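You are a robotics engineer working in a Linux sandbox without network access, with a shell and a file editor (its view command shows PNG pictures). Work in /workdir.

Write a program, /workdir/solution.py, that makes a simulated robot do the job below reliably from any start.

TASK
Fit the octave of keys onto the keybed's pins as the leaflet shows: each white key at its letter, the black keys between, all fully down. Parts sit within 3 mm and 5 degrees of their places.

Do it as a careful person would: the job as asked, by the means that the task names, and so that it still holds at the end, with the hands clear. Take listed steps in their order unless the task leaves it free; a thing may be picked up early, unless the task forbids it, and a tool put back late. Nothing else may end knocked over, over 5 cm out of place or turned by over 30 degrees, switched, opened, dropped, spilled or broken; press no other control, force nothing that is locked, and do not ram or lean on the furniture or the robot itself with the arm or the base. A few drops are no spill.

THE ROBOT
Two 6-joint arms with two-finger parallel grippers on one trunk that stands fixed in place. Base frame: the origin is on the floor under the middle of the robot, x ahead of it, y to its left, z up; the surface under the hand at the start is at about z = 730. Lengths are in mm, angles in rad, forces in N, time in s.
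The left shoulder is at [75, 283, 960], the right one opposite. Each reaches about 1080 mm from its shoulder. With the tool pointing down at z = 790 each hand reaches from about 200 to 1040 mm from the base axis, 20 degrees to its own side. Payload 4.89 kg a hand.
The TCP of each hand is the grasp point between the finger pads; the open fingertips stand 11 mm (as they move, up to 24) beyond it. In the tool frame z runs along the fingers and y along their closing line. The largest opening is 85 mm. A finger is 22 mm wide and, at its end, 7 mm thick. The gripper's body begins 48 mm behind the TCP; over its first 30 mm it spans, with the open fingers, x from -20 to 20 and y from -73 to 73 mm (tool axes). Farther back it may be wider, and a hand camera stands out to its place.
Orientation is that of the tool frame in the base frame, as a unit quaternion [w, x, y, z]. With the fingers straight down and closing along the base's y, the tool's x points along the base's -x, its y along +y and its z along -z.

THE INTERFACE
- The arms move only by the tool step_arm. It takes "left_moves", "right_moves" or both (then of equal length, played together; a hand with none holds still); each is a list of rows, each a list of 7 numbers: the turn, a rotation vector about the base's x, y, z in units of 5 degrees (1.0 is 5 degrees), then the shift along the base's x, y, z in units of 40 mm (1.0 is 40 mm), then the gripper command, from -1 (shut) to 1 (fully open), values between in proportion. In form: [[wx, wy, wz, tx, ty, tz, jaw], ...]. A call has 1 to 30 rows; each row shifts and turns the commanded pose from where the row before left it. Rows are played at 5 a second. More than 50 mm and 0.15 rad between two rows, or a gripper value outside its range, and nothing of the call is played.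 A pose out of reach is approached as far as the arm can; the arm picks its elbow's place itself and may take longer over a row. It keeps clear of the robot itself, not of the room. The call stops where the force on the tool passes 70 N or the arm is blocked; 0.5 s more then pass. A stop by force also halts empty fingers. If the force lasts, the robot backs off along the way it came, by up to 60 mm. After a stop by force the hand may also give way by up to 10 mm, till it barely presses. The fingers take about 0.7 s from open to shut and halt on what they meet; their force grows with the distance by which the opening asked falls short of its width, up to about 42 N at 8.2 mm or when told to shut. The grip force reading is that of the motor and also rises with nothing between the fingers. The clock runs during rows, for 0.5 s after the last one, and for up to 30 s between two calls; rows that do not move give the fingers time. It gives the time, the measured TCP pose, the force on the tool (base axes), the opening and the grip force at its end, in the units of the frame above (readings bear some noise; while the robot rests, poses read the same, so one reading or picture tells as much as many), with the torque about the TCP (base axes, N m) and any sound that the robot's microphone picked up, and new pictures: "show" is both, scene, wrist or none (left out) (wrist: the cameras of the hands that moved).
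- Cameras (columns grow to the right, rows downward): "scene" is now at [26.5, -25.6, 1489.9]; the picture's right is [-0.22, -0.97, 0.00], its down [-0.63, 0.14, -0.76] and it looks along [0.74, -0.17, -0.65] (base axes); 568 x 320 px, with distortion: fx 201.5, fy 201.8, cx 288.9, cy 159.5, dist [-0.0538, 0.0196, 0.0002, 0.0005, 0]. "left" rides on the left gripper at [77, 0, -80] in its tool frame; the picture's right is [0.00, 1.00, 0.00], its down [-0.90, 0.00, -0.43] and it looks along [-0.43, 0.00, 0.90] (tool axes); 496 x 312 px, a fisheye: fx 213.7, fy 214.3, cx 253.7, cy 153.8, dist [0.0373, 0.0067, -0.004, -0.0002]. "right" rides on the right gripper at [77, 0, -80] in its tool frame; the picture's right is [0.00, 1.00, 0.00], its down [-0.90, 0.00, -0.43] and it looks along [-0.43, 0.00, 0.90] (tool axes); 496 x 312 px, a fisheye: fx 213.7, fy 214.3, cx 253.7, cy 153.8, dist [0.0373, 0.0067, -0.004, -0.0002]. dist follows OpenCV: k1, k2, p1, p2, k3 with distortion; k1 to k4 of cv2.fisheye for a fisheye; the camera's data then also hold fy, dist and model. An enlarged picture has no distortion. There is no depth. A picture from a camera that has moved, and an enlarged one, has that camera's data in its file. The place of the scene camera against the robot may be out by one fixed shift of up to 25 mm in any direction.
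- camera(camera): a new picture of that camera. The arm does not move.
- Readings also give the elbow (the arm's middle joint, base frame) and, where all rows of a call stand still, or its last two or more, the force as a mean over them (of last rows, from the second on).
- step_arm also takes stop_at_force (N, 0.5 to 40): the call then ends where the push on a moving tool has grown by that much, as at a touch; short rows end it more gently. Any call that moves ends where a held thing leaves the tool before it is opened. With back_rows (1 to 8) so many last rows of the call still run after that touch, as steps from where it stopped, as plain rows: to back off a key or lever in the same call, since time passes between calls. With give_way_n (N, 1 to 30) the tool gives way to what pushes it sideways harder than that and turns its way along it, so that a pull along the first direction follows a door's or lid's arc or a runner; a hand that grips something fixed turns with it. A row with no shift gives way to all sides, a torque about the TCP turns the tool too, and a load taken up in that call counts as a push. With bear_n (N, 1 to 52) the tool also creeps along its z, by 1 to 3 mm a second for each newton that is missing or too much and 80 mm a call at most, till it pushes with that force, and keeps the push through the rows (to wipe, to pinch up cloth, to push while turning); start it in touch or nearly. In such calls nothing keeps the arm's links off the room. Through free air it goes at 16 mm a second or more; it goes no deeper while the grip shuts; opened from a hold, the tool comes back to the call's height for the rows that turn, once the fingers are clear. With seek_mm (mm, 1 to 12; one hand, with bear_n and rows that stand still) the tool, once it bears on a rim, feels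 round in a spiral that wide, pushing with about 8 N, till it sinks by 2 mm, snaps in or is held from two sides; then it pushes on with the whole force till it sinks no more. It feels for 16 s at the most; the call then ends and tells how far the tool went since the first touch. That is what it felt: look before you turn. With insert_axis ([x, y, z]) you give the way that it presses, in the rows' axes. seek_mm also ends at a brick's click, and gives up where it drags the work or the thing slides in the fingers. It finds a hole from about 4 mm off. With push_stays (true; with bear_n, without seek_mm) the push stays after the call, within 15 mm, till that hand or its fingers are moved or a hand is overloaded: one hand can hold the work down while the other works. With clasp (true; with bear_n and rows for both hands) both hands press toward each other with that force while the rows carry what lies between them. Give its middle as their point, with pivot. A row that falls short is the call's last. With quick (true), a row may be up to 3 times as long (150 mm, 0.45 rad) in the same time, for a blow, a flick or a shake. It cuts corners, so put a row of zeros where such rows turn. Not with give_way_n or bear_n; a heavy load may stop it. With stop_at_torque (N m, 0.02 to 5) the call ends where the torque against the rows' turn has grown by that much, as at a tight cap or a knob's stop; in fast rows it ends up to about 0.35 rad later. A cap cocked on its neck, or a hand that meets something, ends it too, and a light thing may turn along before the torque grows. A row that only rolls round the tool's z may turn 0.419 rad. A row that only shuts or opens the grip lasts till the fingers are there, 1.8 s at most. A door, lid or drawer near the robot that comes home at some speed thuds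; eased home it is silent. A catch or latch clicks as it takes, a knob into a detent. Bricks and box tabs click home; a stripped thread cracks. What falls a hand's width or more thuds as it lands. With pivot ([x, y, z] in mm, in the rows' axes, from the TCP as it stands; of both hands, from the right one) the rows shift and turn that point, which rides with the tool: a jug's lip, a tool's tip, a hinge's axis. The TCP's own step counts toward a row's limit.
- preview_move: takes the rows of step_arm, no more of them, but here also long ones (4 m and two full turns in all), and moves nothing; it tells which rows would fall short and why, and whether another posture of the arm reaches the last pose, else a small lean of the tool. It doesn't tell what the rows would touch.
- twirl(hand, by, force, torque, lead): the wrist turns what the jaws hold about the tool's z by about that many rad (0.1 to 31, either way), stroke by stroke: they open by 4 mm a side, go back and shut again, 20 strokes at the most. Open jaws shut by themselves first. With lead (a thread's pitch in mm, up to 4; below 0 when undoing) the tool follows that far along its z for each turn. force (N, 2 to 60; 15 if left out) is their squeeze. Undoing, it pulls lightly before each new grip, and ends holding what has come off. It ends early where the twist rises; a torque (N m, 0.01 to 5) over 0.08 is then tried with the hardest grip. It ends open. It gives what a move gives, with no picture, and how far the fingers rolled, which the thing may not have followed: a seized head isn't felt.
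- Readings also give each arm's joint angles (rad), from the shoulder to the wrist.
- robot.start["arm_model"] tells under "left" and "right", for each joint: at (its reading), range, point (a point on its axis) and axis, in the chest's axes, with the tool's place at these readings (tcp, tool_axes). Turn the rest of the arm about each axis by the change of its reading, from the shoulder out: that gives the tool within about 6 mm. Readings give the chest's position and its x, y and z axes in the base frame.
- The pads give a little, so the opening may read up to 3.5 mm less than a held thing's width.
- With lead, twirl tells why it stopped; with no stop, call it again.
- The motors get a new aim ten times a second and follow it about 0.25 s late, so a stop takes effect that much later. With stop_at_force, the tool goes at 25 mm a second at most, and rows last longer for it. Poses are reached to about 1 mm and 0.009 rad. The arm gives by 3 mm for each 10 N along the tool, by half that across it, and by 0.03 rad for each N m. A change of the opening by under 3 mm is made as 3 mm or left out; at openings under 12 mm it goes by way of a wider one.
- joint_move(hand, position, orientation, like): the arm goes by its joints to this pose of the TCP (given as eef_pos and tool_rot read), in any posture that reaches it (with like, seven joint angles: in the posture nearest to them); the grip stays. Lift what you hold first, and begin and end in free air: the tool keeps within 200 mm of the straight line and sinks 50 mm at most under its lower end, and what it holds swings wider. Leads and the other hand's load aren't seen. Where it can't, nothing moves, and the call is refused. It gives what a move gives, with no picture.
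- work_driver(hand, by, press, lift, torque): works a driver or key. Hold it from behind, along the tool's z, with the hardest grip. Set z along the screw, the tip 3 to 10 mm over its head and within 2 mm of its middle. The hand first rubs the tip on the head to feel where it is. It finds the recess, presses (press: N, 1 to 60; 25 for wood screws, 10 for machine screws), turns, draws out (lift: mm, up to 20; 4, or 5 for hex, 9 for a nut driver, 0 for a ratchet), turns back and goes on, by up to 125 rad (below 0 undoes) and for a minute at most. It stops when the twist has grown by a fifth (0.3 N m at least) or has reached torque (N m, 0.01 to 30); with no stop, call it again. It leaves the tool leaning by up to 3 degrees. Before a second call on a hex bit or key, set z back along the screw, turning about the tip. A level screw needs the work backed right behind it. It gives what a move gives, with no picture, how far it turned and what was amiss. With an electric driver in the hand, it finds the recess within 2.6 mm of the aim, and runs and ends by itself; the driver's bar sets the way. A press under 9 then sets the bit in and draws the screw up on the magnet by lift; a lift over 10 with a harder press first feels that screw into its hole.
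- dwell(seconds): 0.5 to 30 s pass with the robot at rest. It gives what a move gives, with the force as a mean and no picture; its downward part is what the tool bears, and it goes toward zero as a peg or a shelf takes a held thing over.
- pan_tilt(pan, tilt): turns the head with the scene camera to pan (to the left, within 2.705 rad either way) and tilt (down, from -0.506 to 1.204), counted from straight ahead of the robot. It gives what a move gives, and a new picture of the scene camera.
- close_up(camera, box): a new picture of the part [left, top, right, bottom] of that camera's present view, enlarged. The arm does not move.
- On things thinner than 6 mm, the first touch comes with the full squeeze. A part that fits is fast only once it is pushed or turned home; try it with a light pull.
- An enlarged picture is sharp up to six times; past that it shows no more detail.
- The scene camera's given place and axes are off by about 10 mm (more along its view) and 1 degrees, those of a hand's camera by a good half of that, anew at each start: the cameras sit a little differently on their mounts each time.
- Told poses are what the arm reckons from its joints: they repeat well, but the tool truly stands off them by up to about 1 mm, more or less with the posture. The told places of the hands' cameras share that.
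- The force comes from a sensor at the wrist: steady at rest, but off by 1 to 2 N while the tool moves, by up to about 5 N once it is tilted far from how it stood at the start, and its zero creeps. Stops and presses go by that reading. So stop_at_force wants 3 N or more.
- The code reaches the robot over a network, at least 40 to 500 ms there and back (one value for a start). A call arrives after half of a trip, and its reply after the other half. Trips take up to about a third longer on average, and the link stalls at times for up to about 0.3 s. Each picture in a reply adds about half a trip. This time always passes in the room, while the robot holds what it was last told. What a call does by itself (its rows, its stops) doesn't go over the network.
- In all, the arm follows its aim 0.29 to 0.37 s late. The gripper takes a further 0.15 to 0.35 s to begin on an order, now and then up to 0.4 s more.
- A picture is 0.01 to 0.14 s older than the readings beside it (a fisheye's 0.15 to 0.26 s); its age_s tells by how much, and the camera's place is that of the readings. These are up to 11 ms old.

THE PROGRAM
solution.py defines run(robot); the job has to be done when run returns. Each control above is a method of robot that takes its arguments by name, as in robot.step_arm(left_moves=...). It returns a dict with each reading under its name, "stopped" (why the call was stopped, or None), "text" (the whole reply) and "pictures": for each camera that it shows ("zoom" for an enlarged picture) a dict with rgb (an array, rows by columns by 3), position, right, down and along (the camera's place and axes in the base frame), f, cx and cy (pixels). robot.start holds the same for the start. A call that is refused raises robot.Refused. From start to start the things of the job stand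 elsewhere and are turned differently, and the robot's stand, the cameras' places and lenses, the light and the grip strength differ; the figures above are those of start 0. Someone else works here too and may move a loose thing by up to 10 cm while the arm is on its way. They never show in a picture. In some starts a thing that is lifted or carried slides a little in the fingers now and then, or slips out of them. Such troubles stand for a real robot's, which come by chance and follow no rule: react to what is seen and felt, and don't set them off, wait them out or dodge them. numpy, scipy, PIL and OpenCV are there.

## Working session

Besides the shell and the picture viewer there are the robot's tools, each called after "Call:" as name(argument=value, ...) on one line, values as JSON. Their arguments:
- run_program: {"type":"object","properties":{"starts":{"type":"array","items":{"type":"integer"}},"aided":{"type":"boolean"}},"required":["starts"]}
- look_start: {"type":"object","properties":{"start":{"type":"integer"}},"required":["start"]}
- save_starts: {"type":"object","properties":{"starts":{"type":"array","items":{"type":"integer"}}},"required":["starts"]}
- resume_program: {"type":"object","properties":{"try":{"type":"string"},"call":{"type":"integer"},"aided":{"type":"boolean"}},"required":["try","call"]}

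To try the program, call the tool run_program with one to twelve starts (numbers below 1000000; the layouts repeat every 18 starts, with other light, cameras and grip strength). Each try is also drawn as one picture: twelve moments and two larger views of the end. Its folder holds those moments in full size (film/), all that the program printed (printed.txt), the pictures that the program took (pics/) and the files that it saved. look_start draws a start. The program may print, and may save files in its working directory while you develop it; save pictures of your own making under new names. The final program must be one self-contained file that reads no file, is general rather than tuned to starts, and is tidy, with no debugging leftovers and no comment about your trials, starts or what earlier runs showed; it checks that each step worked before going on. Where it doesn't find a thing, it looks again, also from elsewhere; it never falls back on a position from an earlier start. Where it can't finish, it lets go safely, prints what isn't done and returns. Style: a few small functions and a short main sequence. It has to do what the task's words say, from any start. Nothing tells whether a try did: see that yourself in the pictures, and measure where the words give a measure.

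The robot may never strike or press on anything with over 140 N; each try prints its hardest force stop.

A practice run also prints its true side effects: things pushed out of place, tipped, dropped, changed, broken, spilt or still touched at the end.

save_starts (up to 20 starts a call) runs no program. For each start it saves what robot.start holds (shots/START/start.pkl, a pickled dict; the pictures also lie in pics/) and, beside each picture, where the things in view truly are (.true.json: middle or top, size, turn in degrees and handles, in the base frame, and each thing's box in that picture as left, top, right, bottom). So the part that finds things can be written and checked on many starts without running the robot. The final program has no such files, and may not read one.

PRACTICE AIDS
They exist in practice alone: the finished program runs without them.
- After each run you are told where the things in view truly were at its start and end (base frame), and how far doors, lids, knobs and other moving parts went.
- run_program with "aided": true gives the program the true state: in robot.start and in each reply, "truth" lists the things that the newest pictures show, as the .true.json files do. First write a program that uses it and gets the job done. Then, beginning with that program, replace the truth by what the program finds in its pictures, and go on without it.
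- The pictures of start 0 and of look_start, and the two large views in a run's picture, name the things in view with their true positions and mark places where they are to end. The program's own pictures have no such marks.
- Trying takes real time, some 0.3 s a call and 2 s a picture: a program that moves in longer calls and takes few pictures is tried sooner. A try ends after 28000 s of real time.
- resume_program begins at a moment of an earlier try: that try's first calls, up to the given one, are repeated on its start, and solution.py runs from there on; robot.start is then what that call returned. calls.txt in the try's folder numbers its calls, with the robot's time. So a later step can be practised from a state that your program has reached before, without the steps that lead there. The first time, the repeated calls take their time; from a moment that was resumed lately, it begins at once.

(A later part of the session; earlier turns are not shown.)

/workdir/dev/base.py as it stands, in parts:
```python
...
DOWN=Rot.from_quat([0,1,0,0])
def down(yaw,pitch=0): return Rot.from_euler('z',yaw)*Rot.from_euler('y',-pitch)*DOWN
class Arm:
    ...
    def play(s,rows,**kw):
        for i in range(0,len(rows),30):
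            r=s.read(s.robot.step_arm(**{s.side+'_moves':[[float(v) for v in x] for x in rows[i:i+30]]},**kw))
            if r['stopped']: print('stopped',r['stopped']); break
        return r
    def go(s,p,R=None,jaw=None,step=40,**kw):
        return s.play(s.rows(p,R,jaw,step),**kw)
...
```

Call:
run_program(starts=[0], aided=true)

```text
start 0: the program ran to its end; ended at 13 s after 9 calls; force stops 0; side effects: none; picture: runs/002_start0/film.png
truly, at the start (base frame, mm): keybed middle [807.0, 118.0, 746.0], turned -106.0 degrees; low c piano key middle [722.0, -82.0, 740.0], turned -88.0 degrees; white d piano key middle [780.0, 382.0, 740.0], turned -90.0 degrees; white e piano key middle [783.0, 280.0, 740.0], turned -87.0 degrees; white f piano key middle [806.0, -196.0, 740.0], turned -86.0 degrees; white g piano key middle [826.0, 434.0, 740.0], turned -98.0 degrees; white a piano key middle [800.0, -138.0, 740.0], turned -97.0 degrees; white b piano key middle [763.0, -36.0, 740.0], turned -90.0 degrees; high c piano key middle [770.0, 330.0, 740.0], turned -84.0 degrees; black piano key middle [914.0, 359.0, 746.0], turned -84.0 degrees; black piano key middle [926.0, 320.0, 746.0], turned -92.0 degrees; black piano key middle [923.0, 270.0, 746.0], turned -87.0 degrees; black piano key middle [916.0, -44.0, 746.0], turned -91.0 degrees; black piano key middle [907.0, -87.0, 746.0], turned -82.0 degrees; green jack plug middle [654.0, -340.0, 737.0], turned -90.0 degrees; green jack plug middle [654.0, -380.0, 737.0], turned -90.0 degrees
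truly, at the end (base frame, mm): keybed middle [807.0, 118.0, 746.0], turned -106.0 degrees; low c piano key middle [722.0, -82.0, 740.0], turned -88.0 degrees; white d piano key middle [780.0, 382.0, 740.0], turned -90.0 degrees; white e piano key middle [783.0, 280.0, 740.0], turned -87.0 degrees; white f piano key middle [806.0, -196.0, 740.0], turned -86.0 degrees; white g piano key middle [826.0, 434.0, 740.0], turned -98.0 degrees; white a piano key middle [800.0, -138.0, 740.0], turned -97.0 degrees; white b piano key middle [763.0, -36.0, 740.0], turned -90.0 degrees; high c piano key middle [770.0, 330.0, 740.0], turned -84.0 degrees; black piano key middle [914.0, 359.0, 746.0], turned -84.0 degrees; black piano key middle [926.0, 320.0, 746.0], turned -92.0 degrees; black piano key middle [923.0, 270.0, 746.0], turned -87.0 degrees; black piano key middle [916.0, -44.0, 746.0], turned -91.0 degrees; black piano key middle [907.0, -87.0, 746.0], turned -82.0 degrees; red knob middle [873.0, 495.0, 738.0], turned 90.0 degrees; envelope module middle [758.0, 525.0, 753.0], turned -89.0 degrees
r_force: 0.0
left_joint angles: [0.19, 1.286, 0.0, 0.073, 0.935, 1.484, 0.175]
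left_elbow: [459.0, 336.0, 1078.8]
right_eef_pos: [687.0, -193.4, 1003.6]
right_tool_rot: [0.0, 0.0, 1.0, 0.0]
right_ft_force: [0.4, -0.1, 0.6]
right_ft_torque: [0.02, 0.05, 0.0]
right_finger_gap: 85.1
right_gripper_force: 0.0
right_joint angles: [0.145, 0.422, 0.0, 1.41, 1.834, 1.571, 0.145]
right_elbow: [231.8, -388.0, 1348.1]
left joints allow a turn about the tool's z of: [3.142, -2.793]
chest position: [0.3, 0.1, 959.8]
chest axes: [[1.0, 0.0, -0.0001], [0.0, 1.0, 0.0], [0.0001, 0.0, 1.0]]
head pan, tilt: [-0.223, 0.703]
{'position': array([ 762.7,  120. , 1005. ]), 'right': array([-0.004 ,  1.    , -0.0075]), 'down': array([0.9999, 0.0042, 0.0112]), 'along': array([ 0.0112, -0.0075, -0.9999]), 'f': 335.7, 'cx': 244.6, 'cy': 244.8, 'age_s': 0.256, 'rgb': (496, 496, 3)}
clock: 10.3
left_eef_pos: [800.5, 347.4, 900.8]
left_tool_rot: [-0.217, 0.002, 0.976, 0.001]
left_ft_force: [1.2, 0.1, 1.5]
left_ft_torque: [0.0, 0.04, 0.01]
left_finger_gap: 85.1
left_gripper_force: 0.0
left_joint angles: [-0.072, 0.986, 0.0, 0.667, 1.215, 1.606, -0.068]
left_elbow: [414.0, 439.0, 1194.0]
right_eef_pos: [687.1, -193.3, 1003.7]
right_tool_rot: [0.0, 0.0, 1.0, 0.0]
right_ft_force: [-0.2, -0.3, 0.6]
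right_ft_torque: [0.03, -0.03, 0.0]
right_finger_gap: 85.1
right_gripper_force: 0.0
right_joint angles: [0.145, 0.424, 0.0, 1.41, 1.834, 1.571, 0.145]
right_elbow: [232.1, -388.1, 1346.9]
left joints allow a turn about the tool's z of: [2.967, -2.967]
chest position: [0.2, 0.1, 959.8]
chest axes: [[1.0, 0.0, 0.0], [0.0, 1.0, 0.0], [0.0, 0.0, 1.0]]
head pan, tilt: [-0.223, 0.703]
clock: 12.5
left_eef_pos: [800.3, 347.0, 901.1]
left_tool_rot: [-0.217, 0.002, 0.976, 0.001]
left_ft_force: [1.0, -0.1, 1.2]
left_ft_torque: [0.02, 0.06, -0.01]
left_finger_gap: 85.1
left_gripper_force: 0.0
left_joint angles: [-0.072, 0.986, 0.0, 0.665, 1.215, 1.606, -0.068]
left_elbow: [413.9, 438.1, 1194.2]
right_eef_pos: [779.8, -109.5, 901.1]
right_tool_rot: [-0.215, -0.001, 0.977, -0.003]
right_ft_force: [0.9, 0.6, 1.0]
right_ft_torque: [-0.08, 0.03, 0.04]
right_finger_gap: 85.1
right_gripper_force: 0.1
right_joint angles: [0.209, 1.143, 0.0, 0.363, 1.077, 1.487, 0.188]
right_elbow: [437.1, -333.1, 1136.0]
right joints allow a turn about the tool's z of: [2.793, -3.142]
chest position: [-0.1, 0.2, 959.8]
chest axes: [[1.0, 0.0001, 0.0003], [-0.0001, 1.0, -0.0001], [-0.0003, 0.0001, 1.0]]
head pan, tilt: [-0.223, 0.703]
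```

```bash
cd /workdir; ls -R runs/002_start0; cat runs/002_start0/calls.txt; head -60 runs/002_start0/printed.txt
```

```text
runs/002_start0:
calls.txt
film
film.png
pics
printed.txt
solution.py

runs/002_start0/film:
00_0s.png
01_0s.png
02_7s.png
03_7s.png
04_7s.png
05_7s.png
06_12s.png
07_12s.png
08_12s.png
09_12s.png
10_13s.png
11_13s.png

runs/002_start0/pics:
000_left.json
000_left.png
000_right.json
000_right.png
000_scene.json
000_scene.png
001_zoom.json
001_zoom.png
002_left.json
002_left.png
003_zoom.json
003_zoom.png
004_left.json
004_left.png
006_zoom.json
006_zoom.png
007_left.json
007_left.png
008_zoom.json
008_zoom.png
009_right.json
009_right.png
011_zoom.json
011_zoom.png
1 0.1 s close_up
2 4.2 s step_arm
3 4.5 s close_up
4 7.1 s step_arm
5 7.4 s close_up
6 10.3 s step_arm
7 10.6 s close_up
8 12.5 s step_arm
9 12.7 s close_up
4.48 times; it has an f, cx and cy of its own
{'position': array([  26.5,  -25.6, 1489.9]), 'right': array([-0.2223, -0.975 ,  0.    ]), 'down': array([-0.6308,  0.1439, -0.7625]), 'along': array([ 0.7434, -0.1695, -0.647 ]), 'f': 903.2, 'cx': 541.1, 'cy': 294.2, 'age_s': 0.053, 'rgb': (319, 568, 3)}
clock: 4.2
left_eef_pos: [880.3, 99.9, 959.5]
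left_tool_rot: [0.294, -0.001, 0.956, 0.002]
left_ft_force: [-0.3, -0.3, 0.4]
left_ft_torque: [0.02, 0.06, 0.03]
left_finger_gap: 85.1
left_gripper_force: 0.0
left_joint angles: [0.26, 0.785, 0.0, 1.196, 2.56, 1.721, 0.218]
left_elbow: [348.1, 336.3, 1261.1]
right_eef_pos: [686.9, -193.5, 1003.8]
right_tool_rot: [0.0, 0.0, 1.0, 0.0]
right_ft_force: [0.5, -0.4, 0.8]
right_ft_torque: [0.06, 0.07, 0.01]
right_finger_gap: 85.1
right_gripper_force: 0.1
right_joint angles: [0.145, 0.422, 0.0, 1.41, 1.834, 1.571, 0.145]
right_elbow: [231.8, -388.0, 1348.1]
left joints allow a turn about the tool's z of: [3.142, -2.793]
chest position: [0.2, 0.1, 959.8]
chest axes: [[1.0, 0.0, 0.0], [0.0, 1.0, 0.0], [0.0, 0.0, 1.0]]
head pan, tilt: [-0.223, 0.703]
{'position': array([771.2,  99.5, 982.2]), 'right': array([-0.0028,  1.    ,  0.0016]), 'down': array([ 0.5041, -0.    ,  0.8637]), 'along': array([ 0.8637,  0.0032, -0.5041]), 'f': 347.4, 'cx': 257.3, 'cy': 282.5, 'age_s': 0.232, 'rgb': (496, 496, 3)}
clock: 7.1
left_eef_pos: [799.7, 119.3, 900.1]
left_tool_rot: [-0.215, -0.001, 0.977, -0.003]
left_ft_force: [1.0, 0.0, 1.0]
left_ft_torque: [0.01, 0.06, 0.01]
left_finger_gap: 85.1
left_gripper_force: 0.0
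left_joint angles: [0.19, 1.286, 0.0, 0.073, 0.935, 1.484, 0.175]
left_elbow: [459.0, 336.0, 1078.8]
right_eef_pos: [687.0, -193.4, 1003.6]
right_tool_rot: [0.0, 0.0, 1.0, 0.0]
right_ft_force: [0.4, -0.1, 0.6]
right_ft_torque: [0.02, 0.05, 0.0]
right_finger_gap: 85.1
right_gripper_force: 0.0
right_joint angles: [0.145, 0.422, 0.0, 1.41, 1.834, 1.571, 0.145]
right_elbow: [231.8, -388.0, 1348.1]
left joints allow a turn about the tool's z of: [3.142, -2.793]
chest position: [0.3, 0.1, 959.8]
chest axes: [[1.0, 0.0, -0.0001], [0.0, 1.0, 0.0], [0.0001, 0.0, 1.0]]
head pan, tilt: [-0.223, 0.703]
{'position': array([ 762.7,  120. , 1005. ]), 'right': array([-0.004 ,  1.    , -0.0075]), 'down': array([0.9999, 0.0042, 0.0112]), 'along': array([ 0.0112, -0.0075, -0.9999]), 'f': 335.7, 'cx': 244.6, 'cy': 244.8, 'age_s': 0.256, 'rgb': (496, 496, 3)}
clock: 10.3
left_eef_pos: [800.5, 347.4, 900.8]
left_tool_rot: [-0.217, 0.002, 0.976, 0.001]
left_ft_force: [1.2, 0.1, 1.5]
left_ft_torque: [0.0, 0.04, 0.01]
left_finger_gap: 85.1
left_gripper_force: 0.0
left_joint angles: [-0.072, 0.986, 0.0, 0.667, 1.215, 1.606, -0.068]
left_elbow: [414.0, 439.0, 1194.0]
right_eef_pos: [687.1, -193.3, 1003.7]
right_tool_rot: [0.0, 0.0, 1.0, 0.0]
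right_ft_force: [-0.2, -0.3, 0.6]
right_ft_torque: [0.03, -0.03, 0.0]
right_finger_gap: 85.1
```

```bash
cd /workdir; cat > dev/mont.py <<'EOF'
import sys,cv2,numpy as np
# mont.py out cols scale files...
out,cols,sc=sys.argv[1],int(sys.argv[2]),float(sys.argv[3])
ims=[cv2.imread(f) for f in sys.argv[4:]]
ims=[cv2.resize(i,None,fx=sc,fy=sc,interpolation=cv2.INTER_CUBIC if sc>1 else cv2.INTER_AREA) for i in ims]
H=max(i.shape[0] for i in ims);W=max(i.shape[1] for i in ims)
rows=(len(ims)+cols-1)//cols
m=np.zeros((rows*H,cols*W,3),np.uint8)
for k,i in enumerate(ims):
    m[k//cols*H:k//cols*H+i.shape[0],k%cols*W:k%cols*W+i.shape[1]]=i
    cv2.putText(m,sys.argv[4+k].split('/')[-1][:-4],(k%cols*W+3,k//cols*H+12),0,0.4,(0,255,255),1)
cv2.imwrite(out,m)
EOF
P=runs/002_start0/pics; python3 dev/mont.py pics/a.png 2 1.6 $P/003_zoom.png $P/006_zoom.png $P/008_zoom.png $P/011_zoom.png;  python3 dev/mont.py pics/b.png 2 1.5 $P/001_zoom.png $P/002_left.png $P/004_left.png $P/009_right.png
```

```text
(no output)
```

View /workdir/pics/a.png

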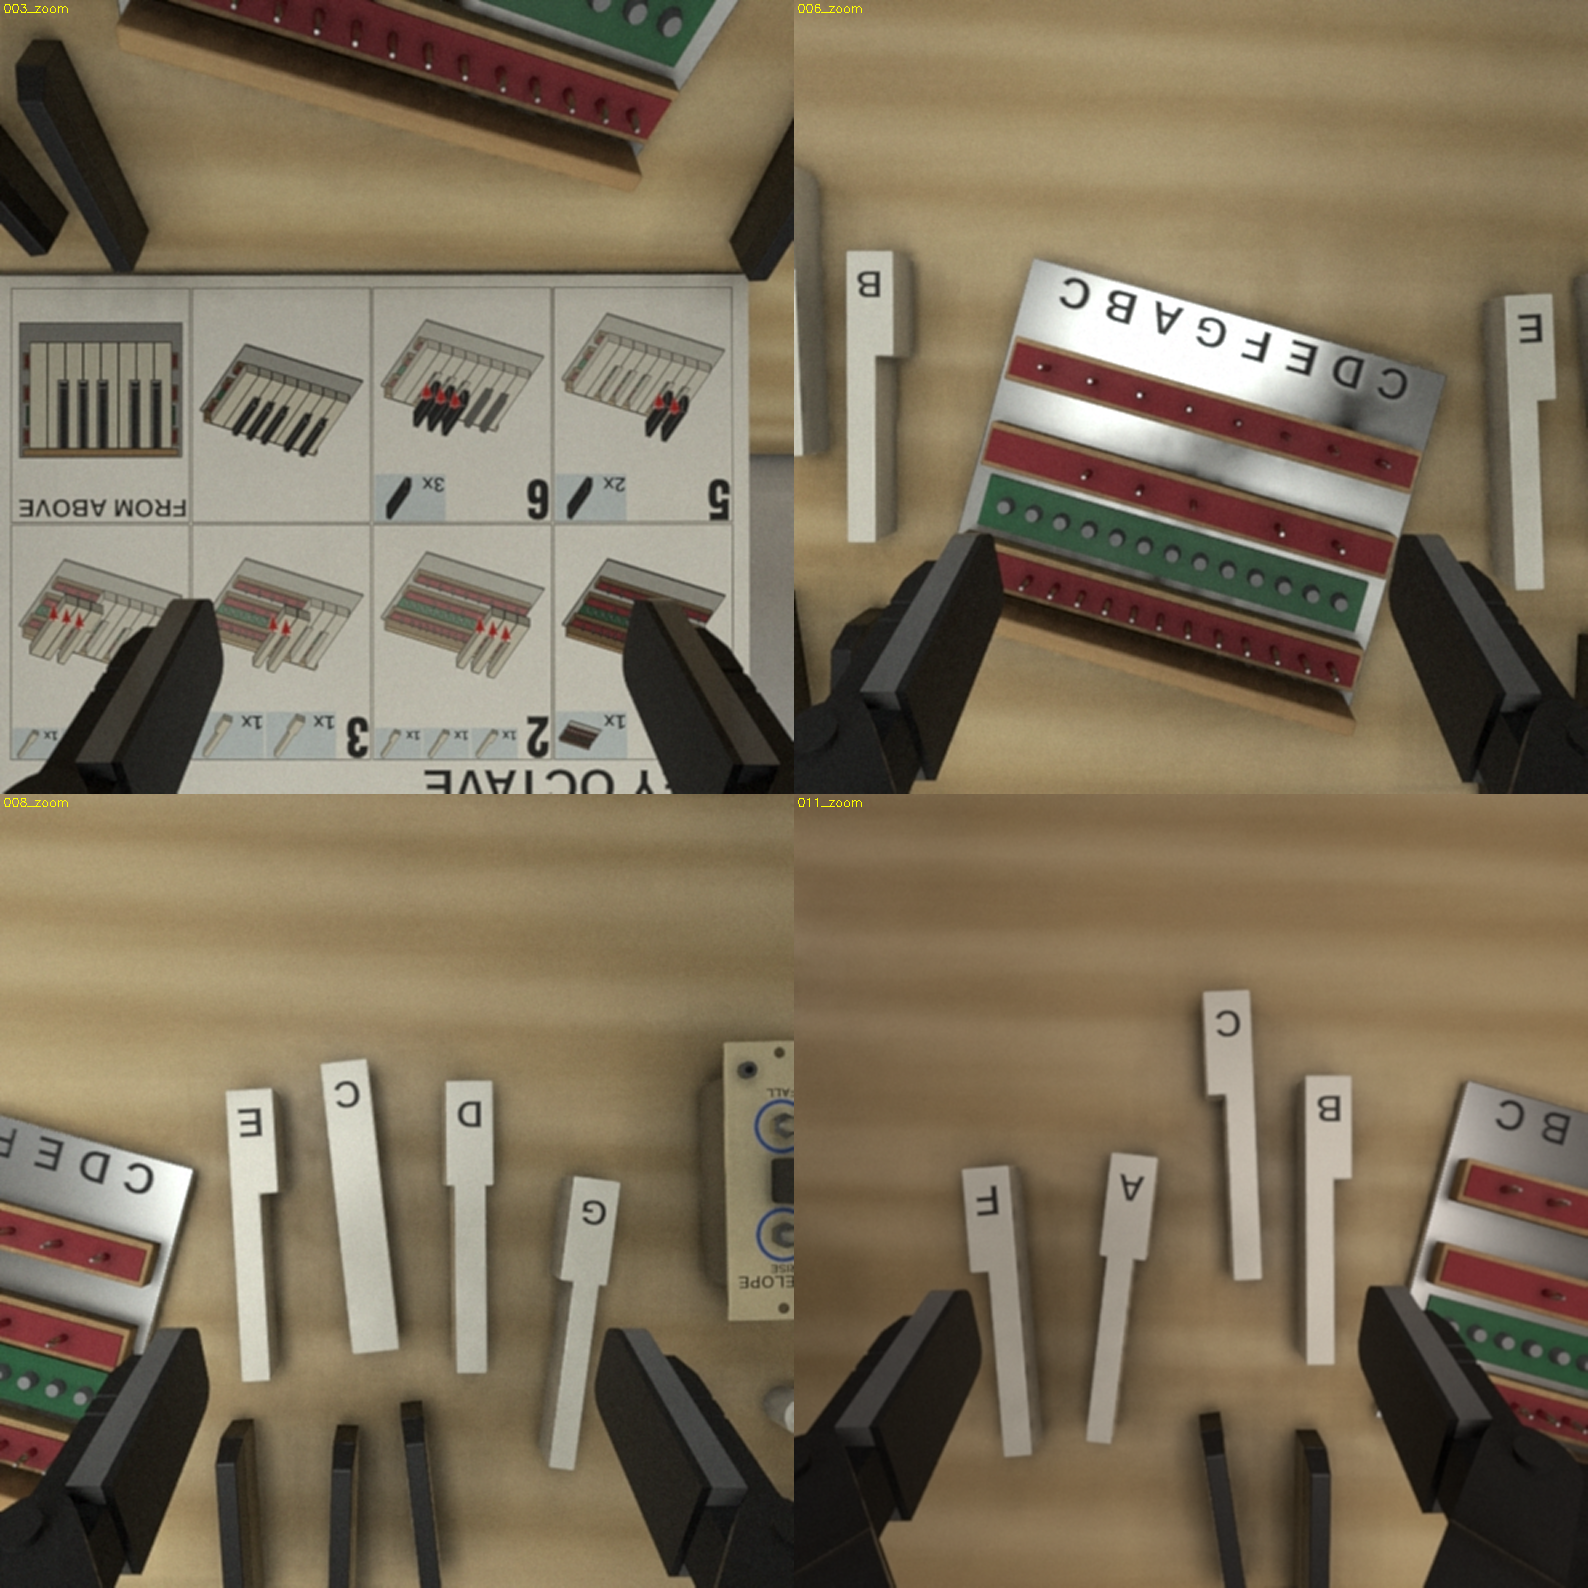

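View /workdir/pics/b.png

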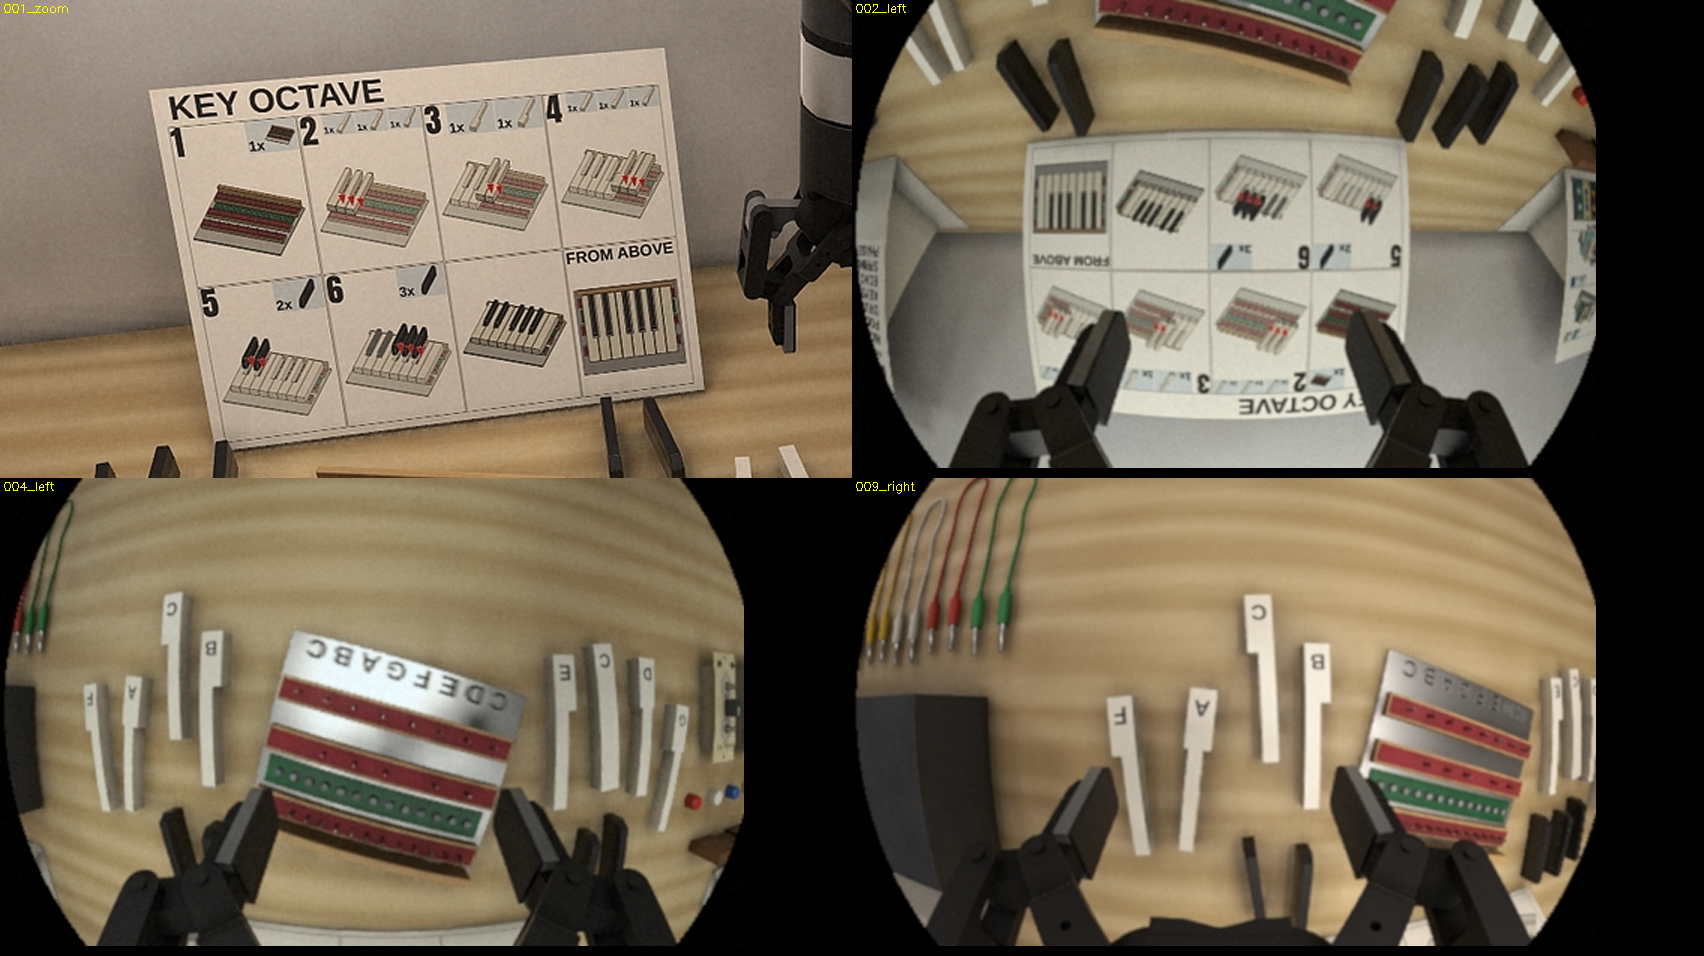

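View /workdir/runs/002_start0/film.png

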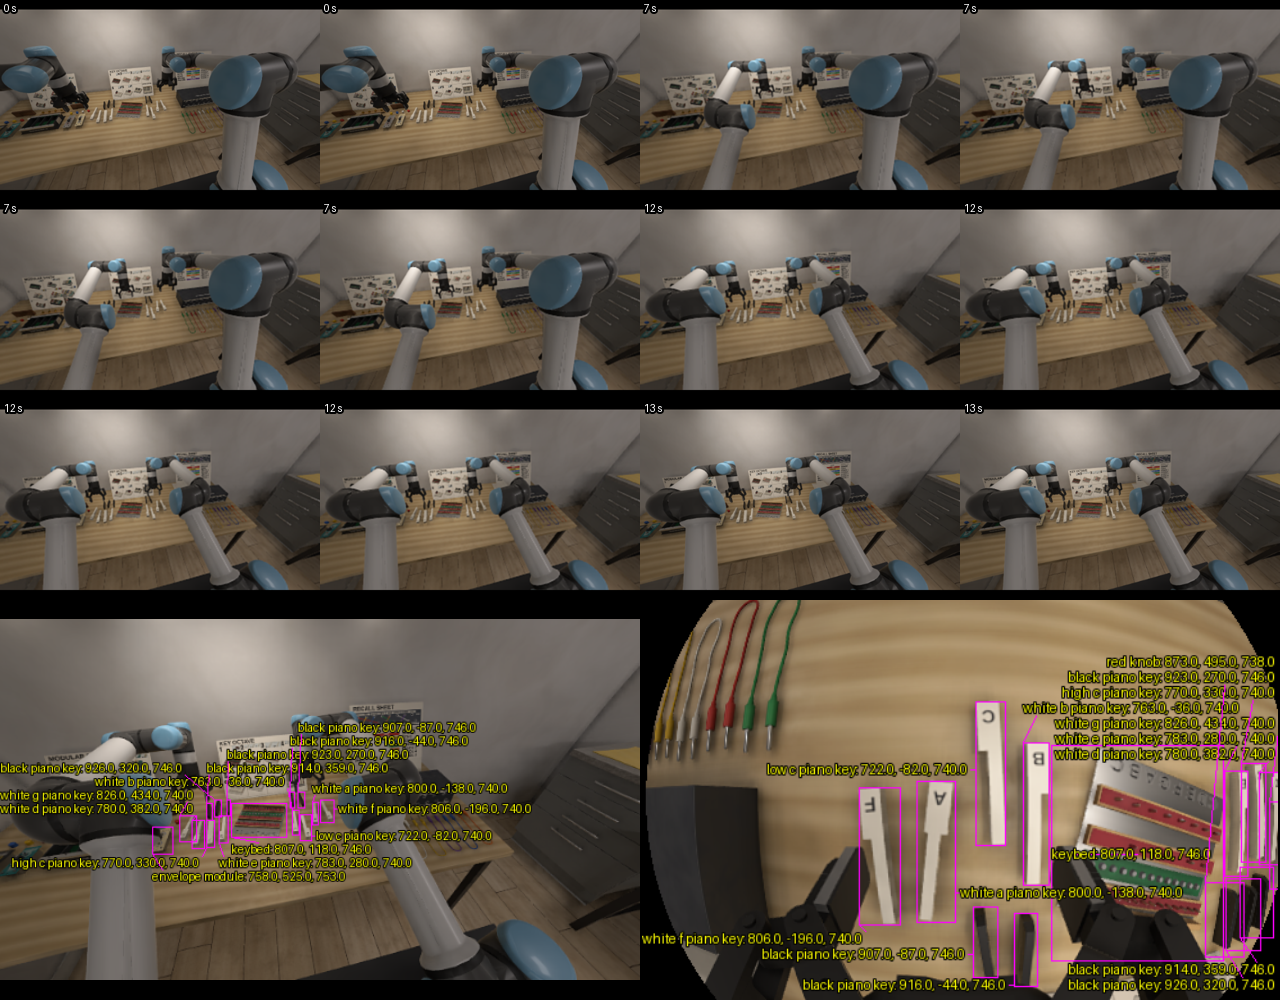

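```bash
cd /workdir; cat dev/base.py > solution.py; cat >> solution.py <<'EOF'
def jaw(w): return 2*w/85-1
def zoom(robot,side,box,name):
    r=robot.close_up(camera=side,box=box); p=r['pictures']['zoom']; print(name,box,p['rgb'].shape,p['f'],p['cx'],p['cy']); return p
def run(robot):
    L=Arm(robot,'left'); R=Arm(robot,'right')
    # pick D by the tail
    h=np.radians(0)
    L.go([790,382,830],down(h),jaw(35))
    zoom(robot,'left',[100,0,400,300],'pre')
    L.go([790,382,760],down(h),step=15)
    r=L.go(L.p,None,-1); print(r['text'])
    zoom(robot,'left',[100,0,400,300],'held')
    r=L.go([790,382,900],step=20,show='wrist')
    Rl=Rot.from_euler('x',-1.3)*DOWN
    print(robot.preview_move(left_moves=L.rows([650,120,1000],Rl))['text'])
    r=L.go([650,120,1000],Rl); print(r['text'])
    Rr=Rot.from_euler('x',1.3)*DOWN
    R.go([600,-150,1000])
    r=R.go([660,-50,1000],Rr,show='both'); print(r['text'])
    zoom(robot,'right',[100,0,400,300],'under')
    zoom(robot,'right',[190,20,310,140],'under')
    zoom(robot,'right',[190,100,310,220],'under')
EOF
```

```text
(no output)
```

Call:
run_program(starts=[0])

```text
start 0: the program ran to its end; ended at 17 s after 13 calls; force stops 0; side effects: kb white2 is still touched; picture: runs/003_start0/film.png
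truly, at the start (base frame, mm): keybed middle [807.0, 118.0, 746.0], turned -106.0 degrees; low c piano key middle [722.0, -82.0, 740.0], turned -88.0 degrees; white d piano key middle [780.0, 382.0, 740.0], turned -90.0 degrees; white e piano key middle [783.0, 280.0, 740.0], turned -87.0 degrees; white f piano key middle [806.0, -196.0, 740.0], turned -86.0 degrees; white g piano key middle [826.0, 434.0, 740.0], turned -98.0 degrees; white a piano key middle [800.0, -138.0, 740.0], turned -97.0 degrees; white b piano key middle [763.0, -36.0, 740.0], turned -90.0 degrees; high c piano key middle [770.0, 330.0, 740.0], turned -84.0 degrees; black piano key middle [914.0, 359.0, 746.0], turned -84.0 degrees; black piano key middle [926.0, 320.0, 746.0], turned -92.0 degrees; black piano key middle [923.0, 270.0, 746.0], turned -87.0 degrees; black piano key middle [916.0, -44.0, 746.0], turned -91.0 degrees; black piano key middle [907.0, -87.0, 746.0], turned -82.0 degrees; green jack plug middle [654.0, -340.0, 737.0], turned -90.0 degrees; green jack plug middle [654.0, -380.0, 737.0], turned -90.0 degrees
truly, at the end (base frame, mm): keybed middle [807.0, 118.0, 746.0], turned -106.0 degrees; low c piano key middle [722.0, -82.0, 740.0], turned -88.0 degrees; white d piano key middle [639.0, 101.0, 994.0], turned -90.0 degrees; white e piano key middle [783.0, 280.0, 740.0], turned -87.0 degrees; white f piano key middle [806.0, -196.0, 740.0], turned -86.0 degrees; white g piano key middle [826.0, 434.0, 740.0], turned -98.0 degrees; white a piano key middle [800.0, -138.0, 740.0], turned -97.0 degrees; white b piano key middle [763.0, -36.0, 740.0], turned -90.0 degrees; high c piano key middle [770.0, 330.0, 740.0], turned -84.0 degrees; black piano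 key middle [914.0, 359.0, 746.0], turned -84.0 degrees; black piano key middle [926.0, 320.0, 746.0], turned -92.0 degrees; black piano key middle [923.0, 270.0, 746.0], turned -87.0 degrees; black piano key middle [916.0, -44.0, 746.0], turned -91.0 degrees; black piano key middle [907.0, -87.0, 746.0], turned -82.0 degrees; green jack plug middle [654.0, -340.0, 737.0], turned -90.0 degrees; green jack plug middle [654.0, -380.0, 737.0], turned -90.0 degrees
 [-0.133, 0.827, 0.0, 1.419, 2.248, 1.569, -0.133]
left_elbow: [371.1, 454.8, 1248.0]
right_eef_pos: [687.0, -193.5, 1003.7]
right_tool_rot: [0.0, 0.0, 1.0, 0.0]
right_ft_force: [0.0, -0.2, 0.3]
right_mean force: [-0.09, -0.2, 0.36]
right_ft_torque: [0.03, 0.0, -0.01]
right_finger_gap: 85.1
right_gripper_force: 0.1
right_joint angles: [0.145, 0.422, 0.0, 1.41, 1.834, 1.571, 0.145]
right_elbow: [231.8, -388.0, 1348.1]
left joints allow a turn about the tool's z of: [2.793, -3.142]
chest position: [0.2, 0.1, 959.8]
chest axes: [[1.0, 0.0, 0.0], [0.0, 1.0, 0.0], [0.0, 0.0, 1.0]]
head pan, tilt: [-0.223, 0.703]
held [100, 0, 400, 300] (496, 496, 3) 244.1 256.7 256.9
every row is in reach
clock: 11.8
left_eef_pos: [650.7, 120.6, 999.8]
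left_tool_rot: [0.0, 0.0, 0.797, -0.605]
left_ft_force: [1.5, -4.2, 0.1]
left_ft_torque: [0.26, 0.11, -0.17]
left_finger_gap: 14.7
left_gripper_force: 41.4
left_joint angles: [-0.115, 0.435, 0.0, 1.805, 1.845, 0.295, -0.408]
left_elbow: [238.0, 434.1, 1346.1]
right_eef_pos: [687.1, -193.4, 1003.6]
right_tool_rot: [0.0, 0.0, 1.0, 0.0]
right_ft_force: [-0.3, 0.1, 0.2]
right_ft_torque: [-0.01, -0.05, 0.0]
right_finger_gap: 85.1
right_gripper_force: 0.1
right_joint angles: [0.145, 0.422, 0.0, 1.41, 1.834, 1.571, 0.143]
right_elbow: [231.8, -388.0, 1348.1]
left joints allow a turn about the tool's z of: [2.618, -3.491]
chest position: [0.4, 0.2, 959.8]
chest axes: [[1.0, 0.0, -0.0002], [0.0, 1.0, -0.0001], [0.0002, 0.0001, 1.0]]
head pan, tilt: [-0.223, 0.703]
clock: 16.0
left_eef_pos: [650.4, 120.7, 1000.1]
left_tool_rot: [0.0, 0.0, 0.797, -0.605]
left_ft_force: [1.3, -3.7, -0.3]
left_ft_torque: [0.18, 0.11, -0.15]
left_finger_gap: 14.7
left_gripper_force: 41.6
left_joint angles: [-0.115, 0.433, 0.0, 1.805, 1.843, 0.295, -0.41]
left_elbow: [238.0, 434.1, 1346.1]
right_eef_pos: [659.4, -51.1, 1000.5]
right_tool_rot: [-0.002, -0.002, 0.797, 0.604]
right_ft_force: [-0.9, 1.2, 0.8]
right_ft_torque: [-0.17, 0.0, -0.25]
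right_finger_gap: 85.1
right_gripper_force: 0.1
right_joint angles: [0.003, 0.517, 0.0, 1.787, 2.293, 0.272, -0.01]
right_elbow: [270.1, -412.0, 1329.0]
right joints allow a turn about the tool's z of: [2.967, -2.967]
chest position: [0.2, 0.2, 959.8]
chest axes: [[1.0, 0.0, 0.0], [0.0, 1.0, -0.0001], [0.0, 0.0001, 1.0]]
head pan, tilt: [-0.223, 0.703]
under [100, 0, 400, 300] (496, 496, 3) 244.1 256.7 256.9
under [190, 20, 310, 140] (496, 496, 3) 746.6 263.7 544.2
under [190, 100, 310, 220] (496, 496, 3) 837.7 263.9 221.0
```

```bash
cd /workdir; P=runs/003_start0/pics; ls $P | grep png | tr '\n' ' '; python3 dev/mont.py pics/a.png 3 1 $P/*zoom.png $P/00[4-9]_right.png
```

```text
000_left.png 000_right.png 000_scene.png 002_zoom.png 006_zoom.png 007_left.png 012_right.png 012_scene.png 013_zoom.png 014_zoom.png 015_zoom.png [ WARN:0@0.041] global loadsave.cpp:275 findDecoder imread_('runs/003_start0/pics/00[4-9]_right.png'): can't open/read file: check file path/integrity
Traceback (most recent call last):
  File "/workdir/dev/mont.py", line 5, in <module>
    ims=[cv2.resize(i,None,fx=sc,fy=sc,interpolation=cv2.INTER_CUBIC if sc>1 else cv2.INTER_AREA) for i in ims]
         ~~~~~~~~~~^^^^^^^^^^^^^^^^^^^^^^^^^^^^^^^^^^^^^^^^^^^^^^^^^^^^^^^^^^^^^^^^^^^^^^^^^^^^^^
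cv2.error: OpenCV(4.12.0) /io/opencv/modules/imgproc/src/resize.cpp:4208: error: (-215:Assertion failed) !ssize.empty() in function 'resize'
```

View /workdir/pics/a.png

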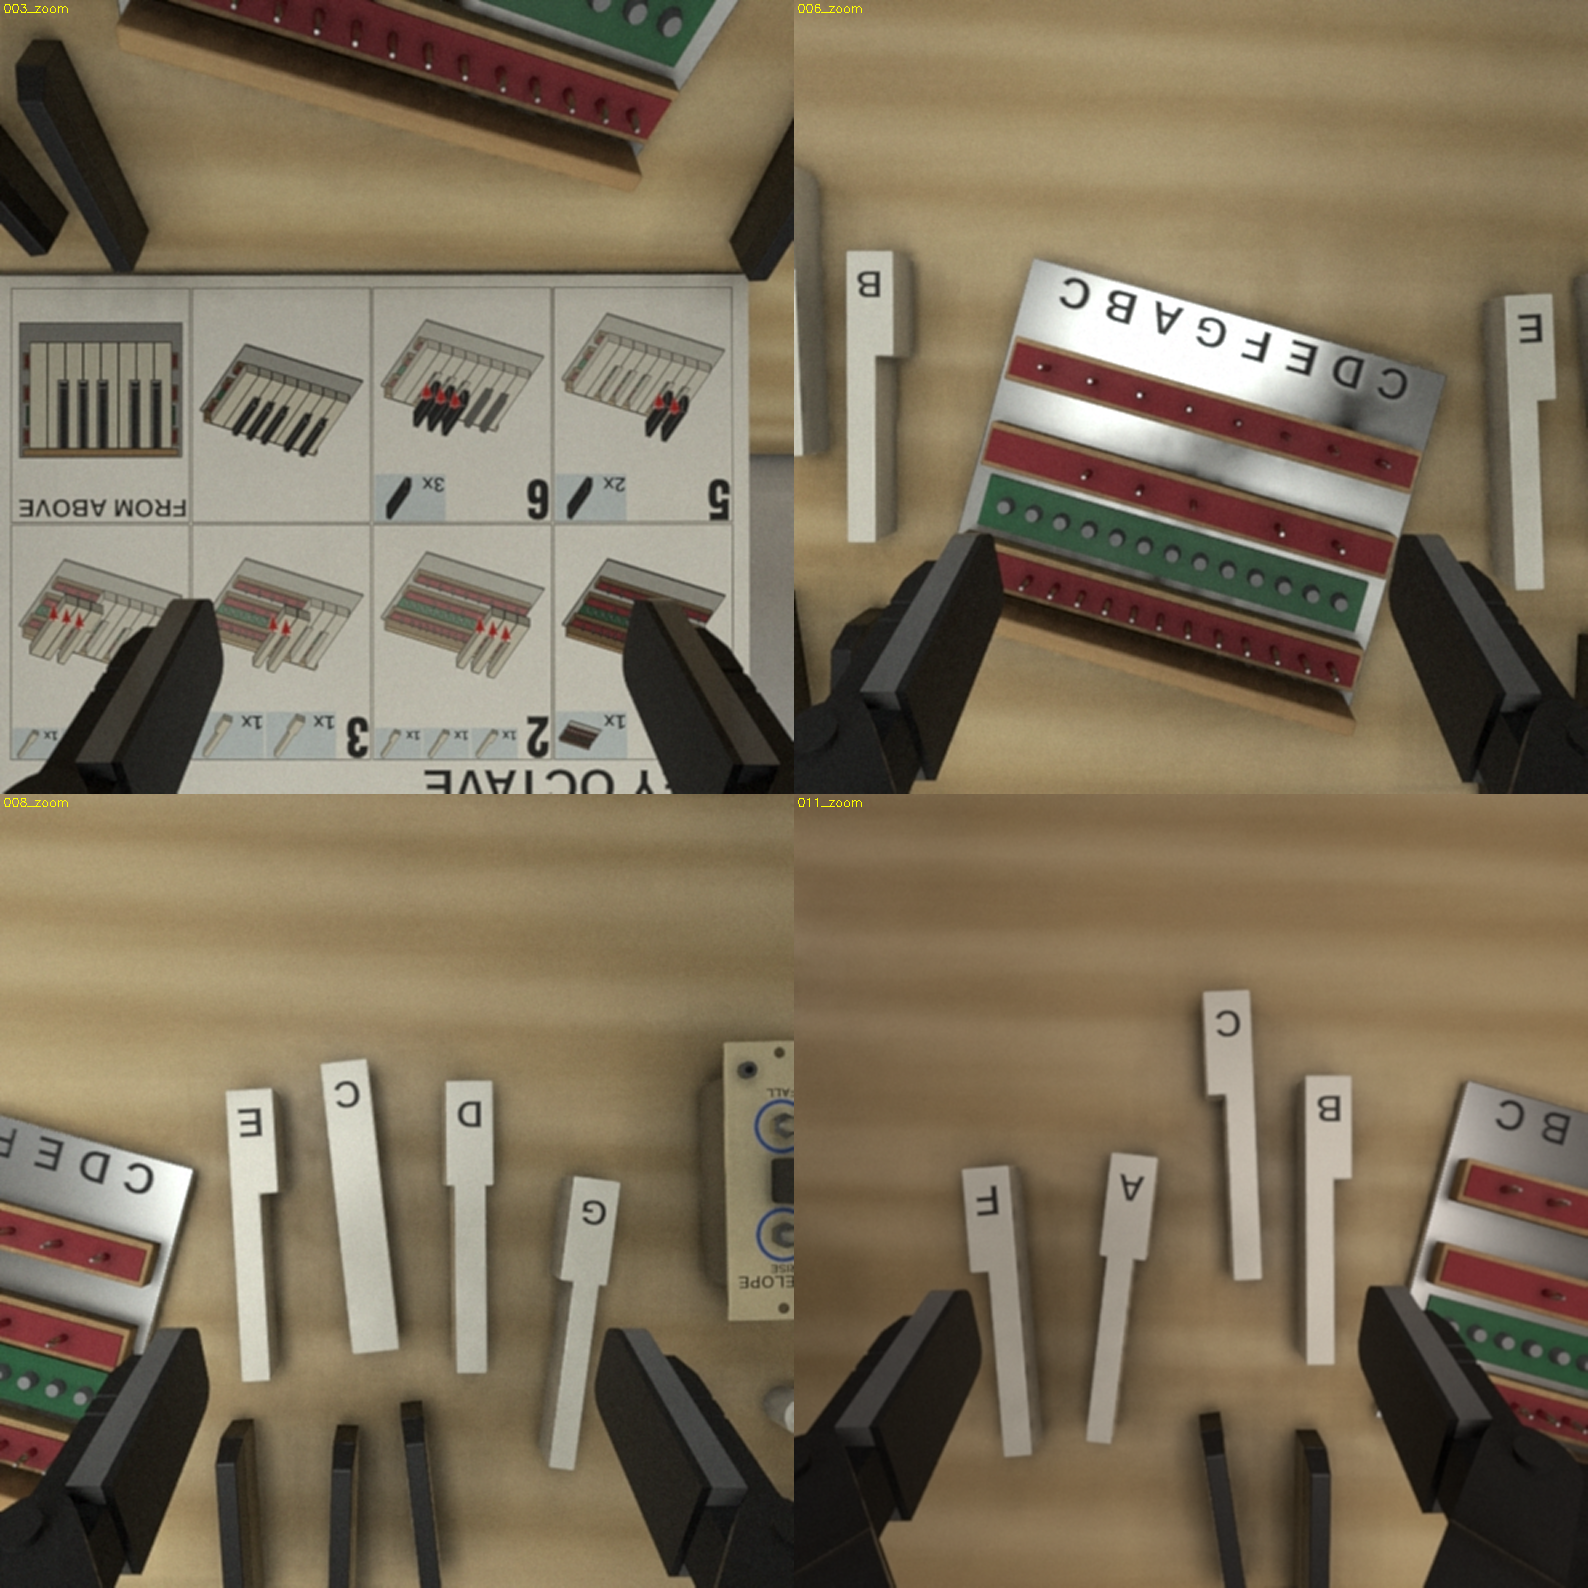

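```bash
cd /workdir; P=runs/003_start0/pics; python3 dev/mont.py pics/a.png 3 1 $P/*zoom.png $P/007_left.png
```

```text
(no output)
```

View /workdir/pics/a.png

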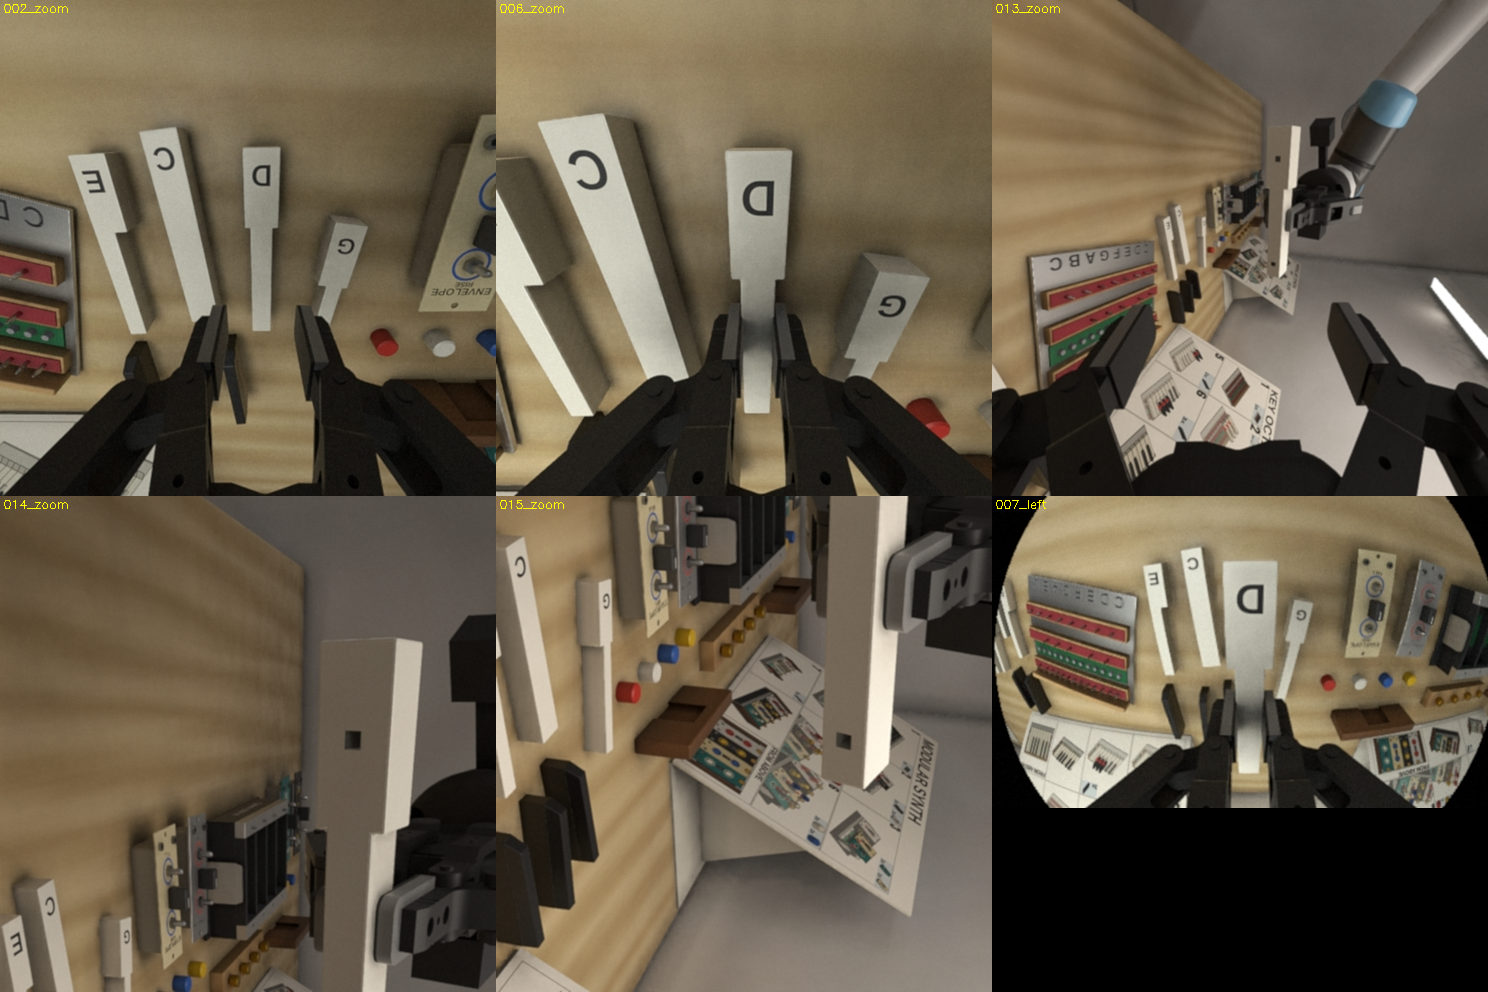

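```bash
cd /workdir; cat dev/base.py > solution.py; cat >> solution.py <<'EOF'
def jaw(w): return 2*w/85-1
LOG=[]
def fish(pic,P):
    d=np.array(P,float)-pic['position']; x,y,z=d@pic['right'],d@pic['down'],d@pic['along']
    r=np.hypot(x,y); t=np.arctan2(r,z); k=pic['dist']; td=t*(1+k[0]*t**2+k[1]*t**4+k[2]*t**6+k[3]*t**8)
    return np.stack([pic['cx']+pic['f']*td*x/r,pic['cy']+pic['fy']*td*y/r],-1)
def zoom(A,box,name):
    r=A.robot.close_up(camera=A.side,box=[int(v) for v in box]); p=r['pictures']['zoom']; print(name,box,p['rgb'].shape,p['f'],p['cx'],p['cy'],list(r.keys()) if not LOG else '')
    LOG.append(dict(name=name,side=A.side,pic=p,p=A.p,q=A.R.as_quat(),r={k:v for k,v in r.items() if k!='pictures'}))
    return p
def settle(A):
    return A.play([[0]*6+[A.jaw]]*3)
def run(robot):
    L=Arm(robot,'left'); R=Arm(robot,'right')
    c=np.array([807,118,745.]); h=np.radians(-16)
    for A in (L,R):
        home=A.p.copy()
        views=[(0,0,10,110),(0,0,10,190),(90,0,30,130),(-90,0,30,130),(45,0,20,90),(0,25,-20,80),(0,45,-10,70),(90,40,0,80),(-90,40,0,80)] if A is L else [(0,0,-20,110),(0,0,-20,190),(90,0,0,130),(-60,0,-30,130),(0,25,-20,80)]
        for yaw,pitch,fw,z in views:
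            Rt=down(h+np.radians(yaw),np.radians(pitch)); d=np.array([np.cos(h+np.radians(yaw)),np.sin(h+np.radians(yaw)),0])
            if A is R and yaw==0: c2=c+[0,-30,0]
            else: c2=c
            A.go(A.p+[0,0,max(0,850-A.p[2])])
            A.go(c2+d*fw+[0,0,z],Rt); r=settle(A)
            print(A.p,c2+d*fw+[0,0,z],A.r[A.side+'_joint angles'])
            zoom(A,[100,0,400,300] if z<100 else [120,10,380,270],f'{yaw}_{pitch}_{z}')
            if z<100 and A is L:
                zoom(A,[190,80,310,200],f'{yaw}_{pitch}_{z}z')
        A.go(A.p+[0,0,60]);A.go(home,down(0))
    pickle.dump(LOG,open('log.pkl','wb'))
EOF
```

```text
(no output)
```

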